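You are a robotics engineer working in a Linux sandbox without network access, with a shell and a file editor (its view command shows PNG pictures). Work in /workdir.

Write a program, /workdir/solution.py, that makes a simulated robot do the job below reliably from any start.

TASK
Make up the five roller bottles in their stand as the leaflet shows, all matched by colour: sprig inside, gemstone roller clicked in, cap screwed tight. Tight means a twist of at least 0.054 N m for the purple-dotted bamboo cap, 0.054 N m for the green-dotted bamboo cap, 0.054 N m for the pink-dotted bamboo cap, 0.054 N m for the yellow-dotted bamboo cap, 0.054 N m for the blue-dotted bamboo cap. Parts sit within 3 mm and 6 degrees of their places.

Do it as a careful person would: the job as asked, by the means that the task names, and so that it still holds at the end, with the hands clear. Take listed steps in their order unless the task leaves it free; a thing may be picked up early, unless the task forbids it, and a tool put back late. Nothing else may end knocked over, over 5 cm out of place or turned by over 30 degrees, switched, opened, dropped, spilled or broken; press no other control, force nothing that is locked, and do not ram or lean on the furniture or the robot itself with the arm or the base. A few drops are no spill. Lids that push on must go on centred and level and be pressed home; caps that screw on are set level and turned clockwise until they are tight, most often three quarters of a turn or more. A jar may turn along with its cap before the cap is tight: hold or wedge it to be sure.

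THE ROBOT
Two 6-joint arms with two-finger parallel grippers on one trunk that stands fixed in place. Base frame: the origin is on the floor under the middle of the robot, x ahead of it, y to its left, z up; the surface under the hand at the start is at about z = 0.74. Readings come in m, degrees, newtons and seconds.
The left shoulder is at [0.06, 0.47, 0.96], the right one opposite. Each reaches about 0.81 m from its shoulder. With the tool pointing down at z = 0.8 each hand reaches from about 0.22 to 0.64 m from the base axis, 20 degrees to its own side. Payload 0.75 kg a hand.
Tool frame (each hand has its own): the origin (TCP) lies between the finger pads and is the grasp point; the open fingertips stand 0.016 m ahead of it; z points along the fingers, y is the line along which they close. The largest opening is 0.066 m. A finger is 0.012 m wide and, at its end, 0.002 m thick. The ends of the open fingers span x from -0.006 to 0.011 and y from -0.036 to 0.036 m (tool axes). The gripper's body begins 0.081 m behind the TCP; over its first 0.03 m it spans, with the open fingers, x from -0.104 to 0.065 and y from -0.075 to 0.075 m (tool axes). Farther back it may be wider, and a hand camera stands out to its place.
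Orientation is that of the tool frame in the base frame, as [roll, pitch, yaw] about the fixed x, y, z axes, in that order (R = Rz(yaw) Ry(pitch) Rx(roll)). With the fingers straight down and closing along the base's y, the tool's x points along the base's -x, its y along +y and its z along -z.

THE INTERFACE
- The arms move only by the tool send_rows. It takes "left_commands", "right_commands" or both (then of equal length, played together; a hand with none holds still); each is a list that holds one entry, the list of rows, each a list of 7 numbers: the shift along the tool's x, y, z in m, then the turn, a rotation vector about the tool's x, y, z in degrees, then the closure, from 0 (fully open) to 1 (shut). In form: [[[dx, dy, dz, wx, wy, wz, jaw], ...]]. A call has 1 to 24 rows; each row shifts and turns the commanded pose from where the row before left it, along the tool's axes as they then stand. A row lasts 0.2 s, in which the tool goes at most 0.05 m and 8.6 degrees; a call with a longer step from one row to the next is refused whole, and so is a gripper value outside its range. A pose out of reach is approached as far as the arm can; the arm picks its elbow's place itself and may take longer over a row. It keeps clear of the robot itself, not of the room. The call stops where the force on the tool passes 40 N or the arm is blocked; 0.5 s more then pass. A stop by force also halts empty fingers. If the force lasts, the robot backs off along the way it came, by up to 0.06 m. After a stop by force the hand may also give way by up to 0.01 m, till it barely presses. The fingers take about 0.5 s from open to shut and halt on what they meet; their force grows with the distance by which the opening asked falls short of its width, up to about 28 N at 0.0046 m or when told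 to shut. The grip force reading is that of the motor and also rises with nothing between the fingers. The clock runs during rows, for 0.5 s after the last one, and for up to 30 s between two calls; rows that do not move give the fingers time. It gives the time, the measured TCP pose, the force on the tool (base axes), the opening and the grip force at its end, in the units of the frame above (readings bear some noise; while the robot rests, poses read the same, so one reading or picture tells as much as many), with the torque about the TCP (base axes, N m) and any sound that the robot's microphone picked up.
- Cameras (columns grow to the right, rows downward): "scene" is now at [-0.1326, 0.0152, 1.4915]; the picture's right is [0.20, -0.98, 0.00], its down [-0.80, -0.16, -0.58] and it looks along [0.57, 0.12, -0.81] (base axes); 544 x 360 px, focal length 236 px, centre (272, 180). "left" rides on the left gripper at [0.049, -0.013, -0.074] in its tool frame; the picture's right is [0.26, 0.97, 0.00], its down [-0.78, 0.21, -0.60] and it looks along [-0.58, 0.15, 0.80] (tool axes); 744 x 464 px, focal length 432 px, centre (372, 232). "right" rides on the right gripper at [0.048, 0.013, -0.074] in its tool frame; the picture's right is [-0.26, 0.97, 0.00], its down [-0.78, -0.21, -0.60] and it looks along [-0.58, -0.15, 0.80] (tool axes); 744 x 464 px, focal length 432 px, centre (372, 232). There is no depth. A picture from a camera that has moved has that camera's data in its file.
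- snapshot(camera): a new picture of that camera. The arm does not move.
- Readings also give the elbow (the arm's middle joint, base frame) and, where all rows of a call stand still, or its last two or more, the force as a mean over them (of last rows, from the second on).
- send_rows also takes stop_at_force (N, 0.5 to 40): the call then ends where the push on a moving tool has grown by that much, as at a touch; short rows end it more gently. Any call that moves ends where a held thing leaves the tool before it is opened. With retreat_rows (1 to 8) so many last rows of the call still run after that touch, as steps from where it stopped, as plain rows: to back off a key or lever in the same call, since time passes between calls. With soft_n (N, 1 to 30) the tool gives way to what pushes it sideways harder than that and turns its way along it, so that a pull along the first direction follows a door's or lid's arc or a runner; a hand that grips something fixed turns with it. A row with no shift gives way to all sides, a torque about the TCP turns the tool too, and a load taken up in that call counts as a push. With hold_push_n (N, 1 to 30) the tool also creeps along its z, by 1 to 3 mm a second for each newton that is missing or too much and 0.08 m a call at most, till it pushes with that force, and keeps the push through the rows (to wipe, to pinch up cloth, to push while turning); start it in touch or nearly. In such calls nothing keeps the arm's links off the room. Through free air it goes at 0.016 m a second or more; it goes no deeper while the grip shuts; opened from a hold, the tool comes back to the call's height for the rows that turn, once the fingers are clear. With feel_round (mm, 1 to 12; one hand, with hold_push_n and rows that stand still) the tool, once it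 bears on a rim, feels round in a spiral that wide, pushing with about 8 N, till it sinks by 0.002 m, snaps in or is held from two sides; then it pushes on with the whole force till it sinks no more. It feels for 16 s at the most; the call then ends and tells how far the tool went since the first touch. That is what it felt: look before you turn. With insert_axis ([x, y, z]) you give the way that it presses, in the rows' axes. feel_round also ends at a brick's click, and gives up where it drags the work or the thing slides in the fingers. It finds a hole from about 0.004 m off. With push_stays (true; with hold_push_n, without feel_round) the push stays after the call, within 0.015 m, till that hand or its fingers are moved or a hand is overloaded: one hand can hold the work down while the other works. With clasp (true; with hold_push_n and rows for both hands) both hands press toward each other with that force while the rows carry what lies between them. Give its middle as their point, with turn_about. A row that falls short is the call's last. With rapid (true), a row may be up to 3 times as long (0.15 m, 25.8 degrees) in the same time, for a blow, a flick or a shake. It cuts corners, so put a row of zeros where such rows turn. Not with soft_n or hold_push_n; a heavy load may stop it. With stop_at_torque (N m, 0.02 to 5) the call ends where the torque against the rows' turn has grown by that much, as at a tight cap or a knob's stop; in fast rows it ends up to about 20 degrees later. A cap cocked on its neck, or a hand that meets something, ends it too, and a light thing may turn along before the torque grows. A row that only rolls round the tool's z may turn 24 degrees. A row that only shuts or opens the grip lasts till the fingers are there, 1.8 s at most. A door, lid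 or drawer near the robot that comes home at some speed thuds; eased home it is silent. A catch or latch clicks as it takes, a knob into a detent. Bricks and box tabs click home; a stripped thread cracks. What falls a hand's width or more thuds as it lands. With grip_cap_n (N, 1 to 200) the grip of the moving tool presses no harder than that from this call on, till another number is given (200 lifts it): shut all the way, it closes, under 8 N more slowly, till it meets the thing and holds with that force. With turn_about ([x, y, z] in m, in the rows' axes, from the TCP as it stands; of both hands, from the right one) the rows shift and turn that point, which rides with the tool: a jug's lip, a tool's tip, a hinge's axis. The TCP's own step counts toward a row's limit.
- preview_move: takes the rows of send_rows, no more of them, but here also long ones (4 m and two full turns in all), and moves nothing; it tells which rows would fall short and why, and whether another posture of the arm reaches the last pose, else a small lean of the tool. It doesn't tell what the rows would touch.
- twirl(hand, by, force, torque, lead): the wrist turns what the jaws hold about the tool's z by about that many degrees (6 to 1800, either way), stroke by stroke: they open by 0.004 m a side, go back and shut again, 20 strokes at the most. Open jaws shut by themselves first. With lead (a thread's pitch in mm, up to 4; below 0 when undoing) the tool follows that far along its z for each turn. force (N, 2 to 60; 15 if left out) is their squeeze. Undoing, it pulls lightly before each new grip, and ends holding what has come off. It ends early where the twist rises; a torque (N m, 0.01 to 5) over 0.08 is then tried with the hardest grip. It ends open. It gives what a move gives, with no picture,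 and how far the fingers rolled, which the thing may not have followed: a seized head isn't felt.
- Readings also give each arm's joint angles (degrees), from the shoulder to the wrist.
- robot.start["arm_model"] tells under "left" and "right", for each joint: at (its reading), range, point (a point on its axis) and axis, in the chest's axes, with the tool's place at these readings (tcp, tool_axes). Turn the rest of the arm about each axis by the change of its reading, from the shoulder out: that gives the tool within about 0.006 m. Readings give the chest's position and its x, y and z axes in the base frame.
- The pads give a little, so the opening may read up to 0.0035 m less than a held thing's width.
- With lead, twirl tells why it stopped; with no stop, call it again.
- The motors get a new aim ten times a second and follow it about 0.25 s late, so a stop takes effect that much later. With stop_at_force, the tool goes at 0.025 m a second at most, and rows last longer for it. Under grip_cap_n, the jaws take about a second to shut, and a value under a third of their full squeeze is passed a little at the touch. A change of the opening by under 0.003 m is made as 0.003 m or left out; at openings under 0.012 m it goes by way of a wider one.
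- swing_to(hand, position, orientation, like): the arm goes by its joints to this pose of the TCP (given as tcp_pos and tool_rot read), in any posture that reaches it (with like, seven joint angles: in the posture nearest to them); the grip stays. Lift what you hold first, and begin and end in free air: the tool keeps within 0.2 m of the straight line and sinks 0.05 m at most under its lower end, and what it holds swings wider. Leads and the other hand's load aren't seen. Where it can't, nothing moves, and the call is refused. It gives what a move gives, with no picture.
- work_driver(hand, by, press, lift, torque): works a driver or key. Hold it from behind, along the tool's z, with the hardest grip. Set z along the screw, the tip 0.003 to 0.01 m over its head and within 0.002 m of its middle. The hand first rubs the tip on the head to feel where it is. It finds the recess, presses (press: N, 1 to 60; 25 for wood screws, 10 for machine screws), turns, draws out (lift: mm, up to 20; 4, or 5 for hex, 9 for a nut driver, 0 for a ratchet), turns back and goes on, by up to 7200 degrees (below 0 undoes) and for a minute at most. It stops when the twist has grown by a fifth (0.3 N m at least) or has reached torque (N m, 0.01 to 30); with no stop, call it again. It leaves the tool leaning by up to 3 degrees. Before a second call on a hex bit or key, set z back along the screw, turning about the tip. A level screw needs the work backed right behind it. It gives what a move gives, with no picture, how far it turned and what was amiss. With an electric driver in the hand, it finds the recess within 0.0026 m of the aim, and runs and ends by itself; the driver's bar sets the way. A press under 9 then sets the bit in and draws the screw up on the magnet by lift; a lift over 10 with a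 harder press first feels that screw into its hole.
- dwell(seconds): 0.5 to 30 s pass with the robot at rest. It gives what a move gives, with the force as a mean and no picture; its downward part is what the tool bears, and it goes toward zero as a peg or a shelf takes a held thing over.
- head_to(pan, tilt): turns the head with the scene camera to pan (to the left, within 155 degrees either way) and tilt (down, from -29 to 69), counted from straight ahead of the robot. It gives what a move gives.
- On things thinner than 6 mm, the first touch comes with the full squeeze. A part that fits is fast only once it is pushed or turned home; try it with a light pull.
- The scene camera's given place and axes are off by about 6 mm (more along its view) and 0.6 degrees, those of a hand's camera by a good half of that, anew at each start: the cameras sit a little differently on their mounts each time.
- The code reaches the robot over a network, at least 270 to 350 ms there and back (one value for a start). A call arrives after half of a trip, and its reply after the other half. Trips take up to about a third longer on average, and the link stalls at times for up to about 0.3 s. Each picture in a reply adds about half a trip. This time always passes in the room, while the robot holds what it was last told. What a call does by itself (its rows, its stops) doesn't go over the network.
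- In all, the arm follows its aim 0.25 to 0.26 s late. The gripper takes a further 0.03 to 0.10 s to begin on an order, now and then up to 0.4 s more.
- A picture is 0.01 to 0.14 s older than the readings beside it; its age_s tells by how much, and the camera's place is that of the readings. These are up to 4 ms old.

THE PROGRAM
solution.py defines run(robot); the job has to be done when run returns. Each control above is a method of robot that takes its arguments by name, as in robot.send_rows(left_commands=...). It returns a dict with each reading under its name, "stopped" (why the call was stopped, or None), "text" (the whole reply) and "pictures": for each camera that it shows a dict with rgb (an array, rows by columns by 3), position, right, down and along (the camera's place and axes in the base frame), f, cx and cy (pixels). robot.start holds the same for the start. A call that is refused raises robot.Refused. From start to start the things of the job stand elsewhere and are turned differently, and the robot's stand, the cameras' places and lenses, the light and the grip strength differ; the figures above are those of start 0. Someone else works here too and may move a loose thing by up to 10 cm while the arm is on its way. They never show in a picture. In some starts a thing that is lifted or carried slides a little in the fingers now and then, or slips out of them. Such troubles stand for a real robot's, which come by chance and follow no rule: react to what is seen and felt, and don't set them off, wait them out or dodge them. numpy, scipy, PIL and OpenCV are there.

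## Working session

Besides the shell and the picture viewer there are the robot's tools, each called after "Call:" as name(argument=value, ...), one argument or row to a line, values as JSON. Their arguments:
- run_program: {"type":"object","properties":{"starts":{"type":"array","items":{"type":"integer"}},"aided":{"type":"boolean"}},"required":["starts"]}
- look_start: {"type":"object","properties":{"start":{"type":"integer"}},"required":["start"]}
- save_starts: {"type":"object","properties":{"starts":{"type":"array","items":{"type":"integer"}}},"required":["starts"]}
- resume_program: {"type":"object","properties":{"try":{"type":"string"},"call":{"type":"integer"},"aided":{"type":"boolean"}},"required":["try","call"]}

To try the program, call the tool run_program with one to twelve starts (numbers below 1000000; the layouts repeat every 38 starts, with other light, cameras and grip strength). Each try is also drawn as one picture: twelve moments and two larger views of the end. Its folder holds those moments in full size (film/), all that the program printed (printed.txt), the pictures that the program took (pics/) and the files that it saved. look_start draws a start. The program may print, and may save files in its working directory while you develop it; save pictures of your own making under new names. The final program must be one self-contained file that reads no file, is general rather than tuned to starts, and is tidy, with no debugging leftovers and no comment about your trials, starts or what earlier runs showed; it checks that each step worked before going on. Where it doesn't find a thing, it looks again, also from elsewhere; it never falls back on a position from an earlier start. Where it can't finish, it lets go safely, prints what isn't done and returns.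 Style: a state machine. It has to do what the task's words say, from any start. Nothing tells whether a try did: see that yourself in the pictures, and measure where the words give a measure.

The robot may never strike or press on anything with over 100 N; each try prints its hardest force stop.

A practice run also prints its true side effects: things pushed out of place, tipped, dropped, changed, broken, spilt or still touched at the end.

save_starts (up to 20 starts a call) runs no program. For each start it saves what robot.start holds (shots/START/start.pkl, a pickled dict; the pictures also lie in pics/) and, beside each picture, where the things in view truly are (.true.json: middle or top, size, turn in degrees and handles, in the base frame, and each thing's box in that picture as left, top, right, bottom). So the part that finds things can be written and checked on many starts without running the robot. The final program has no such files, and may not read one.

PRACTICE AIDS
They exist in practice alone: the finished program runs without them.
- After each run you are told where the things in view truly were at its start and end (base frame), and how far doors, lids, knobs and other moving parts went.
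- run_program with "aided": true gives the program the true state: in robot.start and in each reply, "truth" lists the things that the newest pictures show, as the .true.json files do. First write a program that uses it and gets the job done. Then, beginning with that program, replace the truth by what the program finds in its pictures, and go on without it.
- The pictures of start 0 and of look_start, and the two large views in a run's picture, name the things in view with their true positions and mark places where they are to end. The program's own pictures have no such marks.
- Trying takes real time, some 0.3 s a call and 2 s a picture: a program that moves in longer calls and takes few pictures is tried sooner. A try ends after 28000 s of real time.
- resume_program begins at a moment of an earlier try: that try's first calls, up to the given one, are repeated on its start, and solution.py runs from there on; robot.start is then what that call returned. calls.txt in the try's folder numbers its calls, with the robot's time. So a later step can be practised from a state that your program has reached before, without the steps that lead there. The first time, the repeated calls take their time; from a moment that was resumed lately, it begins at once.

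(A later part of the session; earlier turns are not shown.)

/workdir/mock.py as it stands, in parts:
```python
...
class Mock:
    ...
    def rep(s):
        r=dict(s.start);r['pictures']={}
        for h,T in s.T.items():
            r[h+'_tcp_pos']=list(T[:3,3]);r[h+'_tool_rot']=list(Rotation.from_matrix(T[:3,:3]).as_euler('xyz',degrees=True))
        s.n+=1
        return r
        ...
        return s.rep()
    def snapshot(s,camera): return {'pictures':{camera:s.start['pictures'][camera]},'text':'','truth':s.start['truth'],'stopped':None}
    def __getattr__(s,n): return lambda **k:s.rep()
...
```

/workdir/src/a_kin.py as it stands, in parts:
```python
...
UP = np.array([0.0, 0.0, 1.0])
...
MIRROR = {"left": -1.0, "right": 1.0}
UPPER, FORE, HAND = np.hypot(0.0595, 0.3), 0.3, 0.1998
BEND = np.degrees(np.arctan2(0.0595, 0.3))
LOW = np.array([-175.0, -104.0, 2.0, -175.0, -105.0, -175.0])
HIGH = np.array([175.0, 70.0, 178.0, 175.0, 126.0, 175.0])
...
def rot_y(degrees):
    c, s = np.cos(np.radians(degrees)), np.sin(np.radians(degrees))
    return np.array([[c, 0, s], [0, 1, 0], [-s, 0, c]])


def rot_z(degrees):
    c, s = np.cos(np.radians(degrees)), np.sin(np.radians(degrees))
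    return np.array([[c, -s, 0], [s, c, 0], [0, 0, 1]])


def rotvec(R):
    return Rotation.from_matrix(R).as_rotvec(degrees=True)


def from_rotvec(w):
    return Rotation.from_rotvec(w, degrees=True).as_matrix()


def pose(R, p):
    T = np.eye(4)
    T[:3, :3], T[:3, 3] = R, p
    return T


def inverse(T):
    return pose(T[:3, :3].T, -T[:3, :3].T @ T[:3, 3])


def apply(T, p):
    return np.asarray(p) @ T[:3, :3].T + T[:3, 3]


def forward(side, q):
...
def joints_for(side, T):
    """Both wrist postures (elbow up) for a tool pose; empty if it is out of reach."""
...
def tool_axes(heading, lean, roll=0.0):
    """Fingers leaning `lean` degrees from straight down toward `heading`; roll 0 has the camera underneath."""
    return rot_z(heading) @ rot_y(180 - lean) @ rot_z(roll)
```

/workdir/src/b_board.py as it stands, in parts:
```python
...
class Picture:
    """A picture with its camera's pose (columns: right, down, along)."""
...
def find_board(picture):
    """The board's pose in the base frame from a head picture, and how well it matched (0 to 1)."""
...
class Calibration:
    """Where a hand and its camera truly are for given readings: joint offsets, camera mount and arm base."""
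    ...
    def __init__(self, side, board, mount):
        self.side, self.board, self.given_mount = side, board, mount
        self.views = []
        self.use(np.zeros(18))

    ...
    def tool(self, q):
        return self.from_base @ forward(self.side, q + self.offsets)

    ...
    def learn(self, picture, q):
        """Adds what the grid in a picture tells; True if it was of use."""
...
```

```bash
cd /workdir; cat > src/c_arm.py <<'E'


# ---------------------------------------------------------------- one arm: readings, friction, moves

def jacobian(side, q):
    """Shift (m) and turn (rad) of the tool for a radian of each joint."""
    s = MIRROR[side]
    R1 = rot_z(s * q[0])
    R3 = R1 @ rot_y(q[1] + q[2])
    R4 = R3 @ rot_z(s * q[3])
    tool_z = (R4 @ rot_y(q[4]))[:, 2]
    elbow = R1 @ rot_y(q[1]) @ [0.0595, 0, 0.3]
    wrist = elbow + R3[:, 2] * FORE
    axes = np.array([s * UP, R1[:, 1], R1[:, 1], s * R3[:, 2], R4[:, 1], s * tool_z])
    levers = wrist + tool_z * HAND - np.array([0 * UP, 0 * UP, elbow, wrist, wrist, wrist])
    return np.vstack([np.cross(axes, levers).T, axes.T])


def gravity_load(q):
    """The arm's weight on each joint, in the direction of its reading (N m, roughly)."""
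    upper, fore = np.sin(np.radians(q[1] + BEND)) * UPPER, np.sin(np.radians(q[1] + q[2])) * FORE
    hand = (rot_y(q[1] + q[2]) @ rot_z(q[3]) @ rot_y(q[4]))[0, 2] * 0.1
    return 9.81 * np.array([0, 2.0 * upper + 1.15 * fore + 0.6 * hand, 1.15 * fore + 0.6 * hand, 0, 0, 0])


def rows_between(a, b, jaw, step=0.045, angle=8.0):
    w, shift = rotvec(a[:3, :3].T @ b[:3, :3]), b[:3, 3] - a[:3, 3]
    n = int(max(1, np.ceil(np.linalg.norm(shift) / step), np.ceil(np.linalg.norm(w) / angle)))
    return [[float(v) for v in (*(shift / n) @ (a[:3, :3] @ from_rotvec(w * i / n)), *(w / n), jaw)] for i in range(n)]


def blend(a, b, t):
    return pose(a[:3, :3] @ from_rotvec(rotvec(a[:3, :3].T @ b[:3, :3]) * t), a[:3, 3] + (b[:3, 3] - a[:3, 3]) * t)


def moved(T, shift):
    return pose(T[:3, :3], T[:3, 3] + shift)


class Trouble(Exception):
    """A step went otherwise than it should."""


class Arm:
    DROOP, DROOP_PER_LOAD = np.array([0.0, 0.0, 0.0, 0.0, 0.0, 0.0]), np.array([0, 0.2, 0.15, 0, 0, 0])
    PLAY, PLAY_PER_LOAD = np.array([0.18, 0.2, 0.15, 0.15, 0.2, 0.2]), np.array([0, 0.09, 0.05, 0, 0, 0])

    def __init__(self, rig, side):
        self.rig, self.side = rig, side
        self.read(rig.robot.start)
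        self.mount = inverse(forward(side, self.q)) @ Picture(rig.robot.start["pictures"][side]).given
        self.aim, self.jaw = self.q.copy(), 0.0
        self.trim = {1: np.zeros(6), -1: np.zeros(6)}
        self.cal = None

    def settle_on(self, q, T, weight):
        """Joint angles near q that give the pose T."""
        now = forward(self.side, q)
        scale = np.r_[np.full(3, 1 / 5e-5), np.full(3, weight)]
        J = np.radians(jacobian(self.side, q)) * scale[:, None]
        r = np.r_[T[:3, 3] - now[:3, 3], np.radians(rotvec(T[:3, :3] @ now[:3, :3].T))] * scale
        return q + np.linalg.solve(J.T @ J + np.eye(6) / 0.04 ** 2, J.T @ r)

    def read(self, reply):
        s = self.side
        T = pose(Rotation.from_euler("xyz", reply[s + "_tool_rot"], degrees=True).as_matrix(), reply[s + "_tcp_pos"])
        self.q = self.settle_on(np.delete(reply[s + "_joint angles"], 2), T, 1500.0)
        self.width, self.squeeze = reply[s + "_width"], reply[s + "_gripper_force"]
        self.force = np.array(reply.get(s + "_mean force", reply[s + "_ft_force"]), float)
        self.torque = np.array(reply[s + "_ft_torque"], float)

    @property
    def T(self):
        return self.cal.tool(self.q)

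    def joints(self, T, near=None):
        near = self.q if near is None else near
        options = [q for q in self.cal.joints(T) if (q > LOW).all() and (q < HIGH).all()]
        if not options:
            raise Trouble("out of reach")
        return min(options, key=lambda q: abs(q - near).max())

    def lead(self, q, way):
        """How far the aim must lie from joints that slide in these directions (0: held in the middle)."""
        load = gravity_load(q)
        trim = np.where(way > 0, self.trim[1], np.where(way < 0, self.trim[-1], (self.trim[1] + self.trim[-1]) / 2))
        return way * (self.PLAY + self.PLAY_PER_LOAD * abs(load)) - self.DROOP - self.DROOP_PER_LOAD * load + trim

    def note_lag(self, before, aim_before):
        """Learns the friction from joints that have just slid freely."""
        way = np.sign(self.q - before)
        slid = (abs(self.q - before) > 0.15) & (way == np.sign(self.aim - aim_before))
        miss = np.clip(self.aim - self.q - self.lead(self.q, way), -0.8, 0.8)
        for sign in (1, -1):
            self.trim[sign] += 0.6 * miss * (slid & (way == sign))

    def rows(self, aims, jaw=None, step=0.045):
        self.jaw = self.jaw if jaw is None else jaw
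        out = []
        for aim in aims:
            aim = np.clip(aim, LOW + 0.5, HIGH - 0.5)
            aim[2] = max(aim[2], BEND + 4)
            out += rows_between(forward(self.side, self.aim), forward(self.side, aim), self.jaw, step)
            self.aim = aim
        return out

    def send(self, aims, jaw=None, step=0.045, rest=0, **options):
        rows = self.rows(aims, jaw, step) + [[0.0] * 6 + [self.jaw]] * rest
        for i in range(0, len(rows), 24):
            reply = self.rig.call("send_rows", **{self.side + "_commands": [rows[i:i + 24]]}, **options)
            if reply["stopped"]:
                self.aim = self.q + self.lead(self.q, np.zeros(6))
                break
        return reply

    def swing(self, q):
        before, aim_before = self.q, self.q + self.lead(self.q, np.zeros(6))
        aim = np.clip(q + self.lead(q, np.sign(q - self.q)), LOW + 0.5, HIGH - 0.5)
        T = forward(self.side, aim)
        reply = self.rig.call("swing_to", hand=self.side, position=[float(v) for v in T[:3, 3]], like=[float(v) for v in np.insert(aim, 2, 0)],
                              orientation=[float(v) for v in Rotation.from_matrix(T[:3, :3]).as_euler("xyz", degrees=True)])
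        self.aim = aim
        if reply["stopped"]:
            self.aim = self.q + self.lead(self.q, np.zeros(6))
            raise Trouble("a swing was stopped: " + reply["stopped"])
        self.note_lag(before, aim_before)

    def aims_along(self, poses):
        """Aims that lead the joints through these poses, friction allowed for."""
        path, aims, lead = [self.q], [], self.aim - self.q
        for T in poses:
            path.append(self.joints(T, path[-1]))
        for a, b in zip(path, path[1:]):
            lead = np.where(abs(b - a) > 0.02, self.lead(b, np.sign(b - a)), lead)
            aims.append(b + lead)
        return aims

    def line(self, T, step=0.02, free=True, jaw=None, **options):
        """Straight to T in rows of about that length."""
        start, before, aim_before = self.T, self.q, self.aim
        n = int(max(1, np.ceil(np.linalg.norm(T[:3, 3] - start[:3, 3]) / step), np.ceil(np.linalg.norm(rotvec(start[:3, :3].T @ T[:3, :3])) / 6)))
        reply = self.send(self.aims_along([blend(start, T, (i + 1) / n) for i in range(n)]), jaw, **options)
        if free and not reply["stopped"]:
            self.note_lag(before, aim_before)
        return reply

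    def miss(self, T, point=None):
        """From where a point of the tool is to where T would have it."""
        point = np.zeros(3) if point is None else point
        return apply(T, point) - apply(self.T, point)

    def place(self, T, across=0.0004, height=0.001, point=None, tries=8):
        """Nudges the tool in free air until it is that near T."""
        for _ in range(tries):
            miss = self.miss(T, point)
            if np.hypot(*miss[:2]) < across and abs(miss[2]) < height:
                return True
            before, aim_before = self.q, self.aim
            goal = self.joints(T)
            way = np.sign(goal - self.q) * (abs(goal - self.q) > 0.025)
            self.send([np.where(way != 0, goal + self.lead(goal, way), self.aim)])
            self.note_lag(before, aim_before)
            for sign in (1, -1):
                stuck = (way == sign) & (sign * (self.q - before) < 0.15) & (sign * (goal - self.q) > 0.03)
                self.trim[sign] += stuck * np.clip(0.7 * (goal - self.q), -0.25, 0.25)
        miss = self.miss(T, point)
        return np.hypot(*miss[:2]) < across and abs(miss[2]) < height

    def look(self, learn=True):
        picture = Picture(self.rig.call("snapshot", camera=self.side)["pictures"][self.side])
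        picture.side, picture.width = self.side, self.width
        picture.q = self.settle_on(self.q, picture.given @ inverse(self.mount), 8000.0)
        if learn:
            self.cal.learn(picture, picture.q)
        picture.tool = self.cal.tool(picture.q)
        picture.T = picture.tool @ self.cal.mount
        return picture
E
cat > src/x_rig.py <<'E'

import pickle,time
np.set_printoptions(precision=2,suppress=True,linewidth=190)
LOG=open('log.txt','w')
def log(*a): print(*a,file=LOG,flush=True)
class Rig:
    def __init__(self,robot,state=None):
        self.robot=robot;self.n=0;self.truth={};self.moves=[];self.pics=[]
        self.arms={s:Arm(self,s) for s in('left','right')}
        self.take(robot.start)
    def take(self,r):
        for t in r.get('truth') or []: self.truth[t['name']]=t
    def call(self,name,**k):
        r=getattr(self.robot,name)(**k);self.n+=1;self.take(r);self.last=r
        if 'clock' in r:
            for a in self.arms.values(): a.read(r)
        if r.get('stopped'): log(self.n,'STOP',r['stopped'])
        for key in r:
            if 'sound' in key or 'heard' in key: log(self.n,key,r[key])
        return r
    def park_q(self,side): return np.array([25.,-25,110,0,75,0])
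    def park(self,side): self.arms[side].swing(self.park_q(side))
    def view(self,arm,target,heading,tilt,dist,roll=0):
        """tool pose whose camera looks at target"""
        Rc=rot_z(heading)@rot_y(180-tilt)@rot_z(roll)@np.array([[0,-1,0],[1,0,0],[0,0,1.]])
        return pose(Rc,np.asarray(target)-Rc[:,2]*dist)@inverse(arm.cal.mount)
    def survey(self):
        for s in self.arms: self.park(s)
        self.call('head_to',pan=0,tilt=50)
        self.scene=Picture(self.call('snapshot',camera='scene')['pictures']['scene'])
        self.board,sc=find_board(self.scene);log('board',self.board[:3,3],sc)
        for s,a in self.arms.items(): a.cal=Calibration(s,self.board,a.mount)
        for s,a in self.arms.items():
            m=-MIRROR[s]
            for x,y,head,tilt,dist,roll in [(0.0,0.1,0,25,.33,0),(0.0,0.25,10,20,.33,-20),(0.1,0.3,30,30,.33,0),(0.1,0.12,-20,30,.31,30),(-0.08,0.0,0,15,.3,60),(-0.08,0.15,0,10,.28,-90),(-0.08,0.3,20,10,.3,90),(0.0,0.2,0,-5,.24,150),(-0.03,0.1,-50,40,.26,0),(-0.03,0.2,50,35,.26,-40)]:
                tgt=np.array([x,y*m,0]);az=np.degrees(np.arctan2(*(tgt-a.cal.shoulder)[1::-1]))
                for k in range(8):
                    T=self.view(a,tgt,az+m*head*(1-k/8),tilt+4*k,dist,m*roll)
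                    if T[2,3]<0.14: T[2,3]=0.14
                    try: q=a.joints(T,np.array([0,0,90,0,60,0]))
                    except Trouble: continue
                    if q[2]>25 and q[4]>10: break
                else: log('no view');continue
                self.go(a,q);p=a.look();self.pics.append(p)
                log(self.n,s,'view',q.round(0),T[:3,3],len(a.cal.views),'lag',a.q-a.aim)
            log(s,a.cal.x,a.cal.errors,a.cal.doubt);self.go(a,self.park_q(s))
    def go(self,a,q):
        q0=a.q;n=int(abs(q-q0).max()/70)+1
        for i in range(1,n+1):
            b=a.q;a.swing(q0+(q-q0)*i/n);self.moves.append((a.side,b,a.q,a.aim))
    def true(self,name):
        t=self.truth[name];b=np.array([*self.origin,0.749])
        return np.array(t['centre'])-b,t['yaw'],t['tilt']
    @property
    def origin(self):
        p=self.board[:3,3];return np.round((p[:2]-[0.425,-0.015])/0.05)*0.05+[0.425,-0.015]
    def save(self):
        pickle.dump(dict(n=self.n,truth=self.truth,moves=self.moves,board=self.board,pics=[{k:v for k,v in p.__dict__.items()} for p in self.pics],cal={s:(a.cal.x,a.mount,a.cal.views,a.trim,a.aim,a.jaw) for s,a in self.arms.items()}),open('state.pkl','wb'))
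E
cat > src/x4.py <<'E'
def run(robot):
    rig=Rig(robot);rig.survey();L,R=rig.arms['left'],rig.arms['right']
    try:
        # photograph the right gripper with the left camera
        c=np.array([-0.08,-0.03,0.13])
        def shot(cam):
            p=cam.look(False);o=R if cam is L else L;p.other=o.T;p.other_w=o.width;rig.pics.append(p);log(rig.n,'shot')
        rig.go(R,R.joints(pose(tool_axes(45,30,0),c)))
        for roll,jaw in((45,0),(-45,0),(135,0),(-135,1),(45,1)):
            rig.go(R,R.joints(pose(tool_axes(45,30,roll),c)));R.send([R.aim],jaw=jaw,rest=3)
            for d in (0.2,0.33):
                rig.go(L,L.joints(rig.view(L,apply(R.T,[0,0,-0.05]),-70,60,d),np.array([0,0,90,0,60,0])));shot(L)
        rig.go(L,rig.park_q('left'))
        # placing test and pressing test
        T=pose(tool_axes(40,35),[-0.05,-0.03,0.06]);rig.go(R,R.joints(moved(T,[0,0,0.05])));R.send([R.aim],jaw=1,rest=3)
        rng=np.random.default_rng(0)
        for i in range(8):
            X=moved(T,rng.normal(size=3)*0.003);n=rig.n
            R.line(X);log('line',R.miss(X)*1000)
            for k in range(6):
                ok=R.place(X,tries=1);log('   ',R.miss(X)*1000,R.q-R.joints(X))
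                if ok: break
        log(R.trim)
        X=moved(T,[0,0,-0.04]);R.line(X,0.01);R.place(X);q0=R.q;a0=R.aim
        J=jacobian('right',q0);dq=np.degrees(np.linalg.solve(J,[0,0,-1,0,0,0]))
        for d in list(range(1,9))+[12,16,20,25,30,35,40,30,20,10,0]:
            r=R.send([a0+dq*d/1000],rest=4);log(rig.n,d,R.T[:3,3]*1000,R.force,'gap',R.aim-R.q,'tau',J.T@np.r_[R.force,R.torque])
            if r['stopped']: break
        R.line(T)
        # push the stand
        X=pose(tool_axes(0,35),[-0.015,-0.06,0.03]);R.line(moved(X,[0,0,0.03]));R.line(X);R.place(X)
        a0=R.aim;dq=np.degrees(np.linalg.solve(jacobian('right',R.q),[1,0,0,0,0,0]))
        for d in (5,10,14,18,22,26,0):
            R.send([a0+dq*d/1000],rest=4);log(rig.n,d,R.T[:3,3]*1000,R.force)
        R.line(moved(X,[-0.02,0,0.1]));R.send([R.aim],jaw=0);R.look();log(rig.truth.get('roller bottle stand'))
    finally: rig.save()
E
python3 - <<'E'
s=open('/workdir/mock.py').read()
s=s.replace("        s.n+=1\n","            r[h+'_joint angles']=list(np.insert(min(joints_for(h,T),key=lambda q:abs(q-s.q[h]).max()),2,0));s.q[h]=np.delete(r[h+'_joint angles'],2)\n        s.n+=1\n")
s=s.replace("        s.n=0\n","        s.n=0;s.q={h:np.delete(s.start[h+'_joint angles'],2) for h in s.T};s.X={h:inverse(s.T[h])@pose(np.array([p['right'],p['down'],p['along']]).T,p['position']) for h,p in s.start['pictures'].items() if h in s.T}\n")
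s=s.replace("    def snapshot(s,camera): return {'pictures':{camera:s.start['pictures'][camera]},","""    def swing_to(s,hand,position,orientation,like=None):
        s.T[hand]=pose(Rotation.from_euler('xyz',orientation,degrees=True).as_matrix(),position)
        if like: s.q[hand]=np.delete(like,2)
        return s.rep()
    def pic(s,c):
        p=dict(s.start['pictures'][c])
        if c in s.T:
            C=s.T[c]@s.X[c];p.update(right=C[:3,0],down=C[:3,1],along=C[:3,2],position=C[:3,3],rgb=p['rgb']*0+30)
        return p
    def snapshot(s,camera): return {'pictures':{camera:s.pic(camera)},""")
open('/workdir/mock.py','w').write(s)
E
sed -i 's/^        self.views = \[\]$/        self.views, self.errors, self.doubt = [], np.zeros(0), self.SPREAD/' src/b_board.py
cat src/a_kin.py src/b_board.py src/c_arm.py src/x_rig.py src/x4.py > solution.py; python3 mock.py 1; grep -E "view|board" /tmp/mk/log.txt | cut -c1-90
```

```text
calls 111
board [ 0.39 -0.03  0.75] 0.7006873683317083
6 left view [ 51.  21.  80.   0.  91. -15.] [-0.07  0.18  0.22] 0 lag [-0.  0. -0.  0.  0.
8 left view [ 33.   6. 101.  13.  87.   6.] [-0.08  0.29  0.23] 0 lag [-0. -0.  0.  0. -0.
10 left view [33.  9. 99.  4. 77. 21.] [-0.02  0.29  0.21] 0 lag [-0. -0.  0. -0. -0. -0.]
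13 left view [ 44.  23.  83. -18.  72. -52.] [0.05 0.22 0.19] 0 lag [ 0.  0.  0. -0. -0.  
15 left view [ 74.  39.  58. -30.  94. -59.] [-0.1   0.05  0.2 ] 0 lag [ 0.  0. -0. -0.  0
18 left view [ 37.  13. 105.  41.  70.  37.] [-0.1   0.18  0.19] 0 lag [ 0. -0. -0. -0.  0
21 left view [ 63.   1. 117. -32.  84. -48.] [-0.11  0.32  0.21] 0 lag [-0.  0. -0.  0.  0
24 left view [  51.   14.  110.  -37.   37. -130.] [0.01 0.19 0.15] 0 lag [ 0.  0. -0.  0.
26 left view [ 41.  21.  94.   3.  63. -79.] [-0.    0.21  0.14] 0 lag [-0. -0. -0.  0.  0
30 left view [ 54.   1. 128.  15.  30.  65.] [-0.13  0.19  0.14] 0 lag [-0. -0. -0.  0.  0
33 right view [ 45.  11.  94.   0.  86. -15.] [-0.07 -0.17  0.22] 0 lag [ 0. -0. -0.  0.  
35 right view [ 24.  -1. 110.  13.  85.   5.] [-0.08 -0.28  0.22] 0 lag [-0. -0.  0.  0.  
37 right view [ 25.   5. 105.   4.  76.  22.] [-0.02 -0.27  0.21] 0 lag [-0. -0.  0.  0.  
40 right view [ 39.  15.  95. -19.  68. -51.] [ 0.04 -0.21  0.19] 0 lag [ 0.  0.  0. -0. -
42 right view [ 72.  26.  80. -29.  87. -54.] [-0.11 -0.05  0.2 ] 0 lag [ 0.  0.  0.  0. -
45 right view [ 29.   5. 117.  41.  69.  33.] [-0.1  -0.17  0.19] 0 lag [-0. -0.  0.  0.  
48 right view [ 55.  -5. 125. -31.  84. -45.] [-0.12 -0.31  0.21] 0 lag [ 0. -0.  0. -0. -
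51 right view [  45.    8.  120.  -40.   35. -126.] [ 0.01 -0.19  0.15] 0 lag [ 0. -0.  0.
53 right view [ 34.  13. 108.   4.  58. -81.] [-0.01 -0.21  0.14] 0 lag [ 0. -0.  0.  0. -
57 right view [ 48.  -7. 137.  15.  29.  66.] [-0.13 -0.18  0.14] 0 lag [ 0. -0.  0. -0. -
```

Call:
run_program(
  starts=[1],
  aided=true,
)

```text
start 1: the program ran to its end; ended at 234 s after 183 calls; force stops 1, the hardest at 40 N; side effects: none; picture: runs/009_start1/film.png
truly, at the start (base frame, m): lavender roller bottle middle [0.362, 0.292, 0.793], turned -107.0 degrees; lavender sprig middle [0.3, 0.229, 0.78], turned -90.0 degrees; rosemary roller bottle middle [0.484, 0.263, 0.793], turned -27.0 degrees; heather roller bottle middle [0.512, 0.149, 0.793], turned 118.0 degrees; heather sprig middle [0.3, 0.193, 0.78], turned -90.0 degrees; goldenrod roller bottle middle [0.354, 0.139, 0.793], turned -102.0 degrees; goldenrod sprig middle [0.3, 0.265, 0.78], turned -90.0 degrees; cornflower roller bottle middle [0.484, 0.219, 0.793], turned 97.0 degrees; amethyst roller ball middle [0.554, -0.202, 0.747], turned -60.0 degrees; purple-dotted bamboo cap middle [0.509, -0.189, 0.76], turned 44.0 degrees; jade roller ball middle [0.423, -0.32, 0.756], turned -34.0 degrees; green-dotted bamboo cap middle [0.443, -0.28, 0.761], turned -109.0 degrees; pink-dotted bamboo cap middle [0.339, -0.28, 0.761], turned -48.0 degrees; citrine roller ball middle [0.291, -0.389, 0.747], turned -141.0 degrees; yellow-dotted bamboo cap middle [0.434, -0.223, 0.761], turned 74.0 degrees; lapis roller ball middle [0.473, -0.33, 0.756], turned -50.0 degrees
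truly, at the end (base frame, m): lavender roller bottle middle [0.362, 0.292, 0.793], turned -107.0 degrees; rosemary roller bottle middle [0.484, 0.263, 0.793], turned -27.0 degrees; heather roller bottle middle [0.512, 0.149, 0.793], turned 118.0 degrees; goldenrod roller bottle middle [0.354, 0.139, 0.793], turned -101.0 degrees; cornflower roller bottle middle [0.484, 0.219, 0.793], turned 97.0 degrees; amethyst roller ball middle [0.554, -0.202, 0.747], turned -60.0 degrees; purple-dotted bamboo cap middle [0.51, -0.189, 0.76], turned 40.0 degrees; green-dotted bamboo cap middle [0.443, -0.279, 0.761], turned -109.0 degrees; rose quartz roller ball middle [0.269, -0.115, 0.756], turned -120.0 degrees; pink-dotted bamboo cap middle [0.339, -0.279, 0.761], turned -48.0 degrees; citrine roller ball middle [0.291, -0.389, 0.747], turned -141.0 degrees; yellow-dotted bamboo cap middle [0.434, -0.223, 0.761], turned 74.0 degrees; lapis roller ball middle [0.473, -0.33, 0.756], turned -50.0 degrees; blue-dotted bamboo cap middle [0.384, -0.163, 0.761], turned -171.0 degrees; blue work board middle [0.375, -0.015, 0.753], turned -90.0 degrees; roller bottle stand middle [0.421, -0.015, 0.763], turned -87.0 degrees
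```

```bash
cd /workdir; cat $(ls -d runs/*_start1 | tail -1)/log.txt | grep -v shot
```

```text
board [ 0.39 -0.03  0.75] 0.6967373875922767
6 left view [ 50.  21.  79.   0.  91. -15.] [-0.07  0.18  0.22] 1 lag [-0.17  0.18  1.01  0.03 -0.33 -0.15]
8 left view [ 32.   3. 105.  11.  89.   3.] [-0.08  0.29  0.23] 2 lag [ 0.11  1.31 -0.11 -0.36  0.15 -0.21]
10 left view [ 33.   7. 101.   2.  80.  20.] [-0.03  0.29  0.21] 3 lag [-0.3   0.19  0.78  0.32  0.38 -0.29]
13 left view [ 44.  19.  89. -21.  73. -54.] [0.04 0.22 0.19] 4 lag [-0.19  0.3   0.78  0.49  0.15  0.04]
15 left view [ 75.  34.  67. -32.  95. -60.] [-0.1   0.05  0.2 ] 5 lag [ 0.32  0.28  0.98  0.38 -0.32  0.2 ]
18 left view [ 37.  10. 109.  38.  73.  34.] [-0.1   0.17  0.19] 6 lag [ 0.14  1.39  0.1  -0.52  0.13 -0.27]
21 left view [ 63.  -2. 121. -34.  88. -50.] [-0.12  0.32  0.21] 6 lag [-0.3   1.08 -0.07  0.6  -0.4  -0.01]
24 left view [  51.   12.  113.  -40.   40. -133.] [0.01 0.19 0.15] 7 lag [0.15 0.31 0.76 0.17 0.53 0.44]
26 left view [ 40.  18. 100.   1.  64. -83.] [-0.01  0.21  0.14] 8 lag [ 0.25  0.33  0.82 -0.41 -0.21 -0.25]
30 left view [ 54.  -2. 131.  11.  33.  64.] [-0.13  0.18  0.14] 9 lag [-0.14  1.37 -0.15 -0.26  0.33  0.01]
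left [ -0.57  -0.22  -0.27   2.12  -3.04   2.84   0.16   0.13  -0.08  -2.67   3.19   2.27  -0.2    0.32   0.14   7.83 -16.35  -1.25] [ 1.27  2.45 14.97  2.13  1.34  2.02  2.52  3.33  1.88] [0.9  0.13 0.08 0.03 0.04 0.39 0.02 0.23 0.31 0.18 0.34 0.39 0.07 0.07 0.89 0.46 0.33 0.54]
33 right view [ 45.  12.  94.   0.  86. -15.] [-0.07 -0.17  0.22] 1 lag [-0.03  0.24  0.76 -0.09 -0.28  0.28]
35 right view [ 27.  -2. 111.  15.  83.   4.] [-0.08 -0.28  0.22] 2 lag [ 0.31  1.44 -0.21 -0.53  0.25 -0.01]
37 right view [ 28.   2. 108.   6.  73.  20.] [-0.03 -0.28  0.21] 3 lag [-0.24 -0.    1.08  0.33 -0.05 -0.15]
40 right view [ 41.  14.  97. -17.  66. -54.] [ 0.05 -0.22  0.19] 4 lag [-0.15  0.26  0.72  0.16  0.24  0.16]
42 right view [ 74.  26.  78. -27.  85. -57.] [-0.1  -0.05  0.2 ] 5 lag [ 0.18  0.2   0.98  0.23 -0.34  0.26]
45 right view [ 33.   4. 117.  42.  67.  31.] [-0.1  -0.17  0.19] 6 lag [ 0.24  1.47 -0.2  -0.77  0.22  0.05]
48 right view [ 60.  -7. 126. -29.  82. -48.] [-0.11 -0.31  0.21] 7 lag [ 0.02  1.09  0.05  0.33 -0.21  0.52]
51 right view [  49.    7.  120.  -38.   33. -129.] [ 0.02 -0.19  0.15] 8 lag [ 0.23  0.15  0.8  -0.03  0.38  0.62]
53 right view [ 36.  12. 108.   6.  56. -84.] [-0.01 -0.21  0.14] 9 lag [ 0.29  0.05  0.91 -0.52 -0.37 -0.07]
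57 right view [ 52.  -8. 138.  16.  27.  65.] [-0.13 -0.18  0.14] 10 lag [-0.25  1.02  0.04  0.14  0.32 -0.74]
right [  0.45   0.14  -0.05  -1.6    1.95   2.4    0.15   0.02   0.11  -2.41   0.59  -0.71  -0.15  -0.24   0.11  25.7  -17.62  -0.9 ] [2.72 1.29 2.43 3.01 1.26 0.78 2.71 1.17 1.31 2.05] [0.9  0.11 0.06 0.03 0.03 0.39 0.02 0.23 0.31 0.17 0.33 0.32 0.06 0.06 0.89 0.34 0.26 0.43]
line [ 0.74 -0.19 -0.32]
    [-0.2   0.79  0.41] [-0.08 -0.01  0.08  0.16 -0.04 -0.01]
    [0.11 0.93 1.6 ] [-0.04  0.15  0.    0.47  0.08 -0.5 ]
    [-0.96 -0.8  -0.12] [-0.08  0.09 -0.06 -0.96 -0.24  0.45]
    [ 0.42 -0.84 -0.56] [-0.07 -0.06 -0.11  1.35 -0.24 -1.83]
    [-1.28  0.72  0.59] [-0.    0.15 -0.09 -0.75  0.37  0.78]
    [0.41 0.02 1.11] [ 0.02  0.14 -0.04  0.26 -0.03 -0.32]
line [1.3  0.96 0.09]
    [-0.28  1.51  0.85] [-0.05  0.01  0.2  -0.51  0.07  0.69]
    [-0.21 -0.73  0.11] [ 0.02  0.11 -0.19  0.28  0.06 -0.32]
    [ 0.31 -1.05 -0.94] [ 0.08 -0.05 -0.16  0.47  0.09 -0.85]
    [0.65 1.52 0.72] [-0.05 -0.1   0.33 -0.13 -0.16 -0.64]
    [-0.19  2.38  1.25] [-0.2  -0.05  0.25  0.68 -0.06 -1.23]
    [ 0.04 -0.31 -0.43] [-0.01 -0.03 -0.11  0.78  0.04 -0.83]
line [-0.54  1.01  0.08]
    [ 0.15 -0.13 -0.32] [-0.03 -0.04 -0.11  1.14  0.06 -1.05]
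line [ 1.19 -2.31 -1.85]
    [ 1.37  0.08 -0.32] [ 0.15 -0.11 -0.02  1.2   0.24 -1.02]
    [-0.64  0.48  0.09] [-0.02  0.03 -0.01 -0.32  0.17  0.36]
    [ 0.24 -0.29 -0.4 ] [-0.04 -0.07  0.01  0.41 -0.17 -0.32]
line [2.02 0.23 0.27]
    [1.18 0.19 0.59] [ 0.07 -0.03  0.21 -0.41 -0.21  0.44]
    [0.22 0.51 0.57] [-0.04 -0.01  0.27 -1.19 -0.29  1.45]
    [-0.64  0.05  0.25] [-0.04  0.07  0.04 -0.93 -0.05  1.51]
    [-1.53 -1.6  -1.67] [-0.04  0.02 -0.39  0.29  0.17  0.22]
    [-1.16 -0.78 -0.97] [-0.01  0.   -0.04 -1.4  -0.01  1.44]
    [ 0.14 -0.07 -0.17] [-0.   -0.03 -0.01  0.26 -0.03 -0.29]
line [-1.45  0.78 -1.39]
    [-0.85  0.41  1.69] [-0.04  0.29 -0.09 -0.61  0.11 -0.02]
    [0.89 1.25 0.99] [-0.01 -0.04  0.26  0.09 -0.09 -0.33]
    [0.54 0.06 0.15] [-0.03 -0.04  0.06  0.48 -0.18 -0.85]
    [ 0.45 -0.12  0.03] [-0.01 -0.03  0.01  0.48 -0.1  -0.75]
    [ 0.36 -0.31  0.03] [-0.01 -0.   -0.03  0.48 -0.11 -0.75]
    [-0.66  0.51  0.4 ] [ 0.01  0.08 -0.03 -0.49  0.24  0.28]
line [ 0.3  -0.67  0.4 ]
    [-0.24 -0.71 -0.1 ] [ 0.08  0.1  -0.21  0.02  0.21  0.11]
    [ 0.52 -0.05  0.46] [ 0.05  0.06 -0.15  1.09  0.2  -1.72]
    [0.04 0.44 0.45] [-0.03  0.04 -0.09  0.97  0.16 -0.84]
    [ 1.07 -0.38  0.01] [ 0.14 -0.02  0.01  0.19  0.06  0.07]
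    [ 0.87 -0.4  -0.17] [ 0.08 -0.05  0.07 -0.02 -0.11 -0.03]
    [-1.74 -0.53 -0.3 ] [-0.16  0.11 -0.21 -0.22 -0.05  0.27]
line [ 1.84 -1.71  0.78]
    [-0.9   1.45  0.91] [-0.17  0.03  0.22 -0.86 -0.15  1.36]
    [-1.59  1.16 -0.42] [-0.08 -0.03 -0.03 -0.42  0.37  0.68]
    [-0.07 -0.21  0.36] [ 0.07  0.08  0.09 -1.44 -0.07  1.67]
{1: array([-0.09,  0.21,  0.08,  0.55, -0.21,  0.42]), -1: array([-0.08,  0.14,  0.04, -0.58, -0.05, -0.46])}
154 1 [-50.56 -29.98  20.45] [ 1.04  1.5  -1.48] gap [-0.04 -1.72  0.15 -1.21 -0.4   1.01] tau [-0.08  0.38 -0.33 -0.   -0.07  0.02]
155 2 [-51.49 -29.66  20.26] [ 0.92  2.32 -1.97] gap [-0.06 -1.54 -0.11 -0.04 -0.09 -0.24] tau [ 0.14  0.51 -0.46 -0.02 -0.13  0.02]
156 3 [-51.58 -29.74  20.35] [ 0.8   1.81 -1.81] gap [-0.07 -1.36 -0.16 -0.68 -0.13  0.41] tau [ 0.03  0.52 -0.3   0.02 -0.06  0.05]
157 4 [-51.45 -29.38  20.67] [ 0.53  1.41 -0.88] gap [-0.05 -1.18 -0.2  -0.63 -0.09  0.66] tau [ 0.06  0.14 -0.38  0.01 -0.05  0.04]
158 5 [-51.74 -29.28  20.88] [ 0.16  1.03 -0.51] gap [-0.08 -0.99 -0.27 -1.07 -0.1   1.01] tau [ 0.14  0.12 -0.2   0.01 -0.05  0.02]
159 6 [-51.29 -28.65  21.45] [-0.15  0.15  0.42] gap [-0.06 -0.82 -0.3  -0.49 -0.06  0.48] tau [ 0.02 -0.21 -0.13  0.02  0.06  0.03]
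160 7 [-51.07 -28.3   21.51] [0.08 0.66 0.4 ] gap [-0.07 -0.7  -0.3  -0.45 -0.1   0.31] tau [ 0.08 -0.31 -0.36 -0.   -0.03  0.03]
161 8 [-50.95 -28.04  21.65] [0.31 0.39 0.3 ] gap [-0.07 -0.56 -0.33 -0.48 -0.13  0.27] tau [-0.08 -0.24 -0.28  0.02  0.01  0.05]
162 12 [-50.65 -27.84  18.81] [-1.42 -2.52  3.14] gap [-0.07 -0.42 -0.35 -0.56 -0.25  0.47] tau [-0.08 -0.94  0.37  0.04  0.23  0.01]
163 16 [-49.86 -26.65  18.81] [-4.33 -7.34 10.35] gap [-0.07  0.04 -0.41 -0.23 -0.4   0.08] tau [-0.05 -3.38  0.69  0.07  0.48  0.01]
164 20 [-49.04 -25.13  18.68] [ -6.85 -12.07  18.37] gap [-0.03  0.46 -0.25 -1.57 -0.47  1.7 ] tau [-0.18 -6.24  0.72 -0.03  0.96 -0.1 ]
165 25 [-48.48 -23.48  18.51] [ -9.87 -16.37  23.73] gap [-0.04  1.02 -0.33 -1.14 -0.62  1.11] tau [-0.08 -7.83  1.41  0.12  1.2  -0.01]
166 STOP stopped in row 5 (right hand): the force on the tool passed its limit at 40 N (the readings are from after the stop); the commanded pose is now the measured one
166 30 [-49.57 -21.01  19.  ] [-11.98 -20.73  30.65] gap [-0.04 -1.1  -0.09 -0.54 -0.11  0.27] tau [ -0.22 -10.61   1.17   0.09   1.39   0.01]
174 5 [-13.13 -61.02  30.03] [ 0.43  1.56 -1.59]
175 10 [ -7.8  -62.22  31.52] [-0.34 -0.27 -1.2 ]
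176 14 [ -4.44 -62.43  32.4 ] [-0.26 -0.38 -0.58]
177 18 [ -2.32 -60.45  34.8 ] [-1.67 -1.08 -0.52]
178 22 [  1.11 -59.38  36.25] [-2.06 -1.47  0.22]
179 26 [  6.05 -60.61  37.22] [-1.85 -1.69  0.45]
180 0 [-17.79 -59.41  31.22] [ 1.36  2.73 -2.15]
{'name': 'roller bottle stand', 'centre': [0.421, -0.015, 0.763], 'size': [0.244, 0.064, 0.028], 'yaw': -87.0, 'tilt': 0, 'foot_top_z': [0.749, 0.777]}
```

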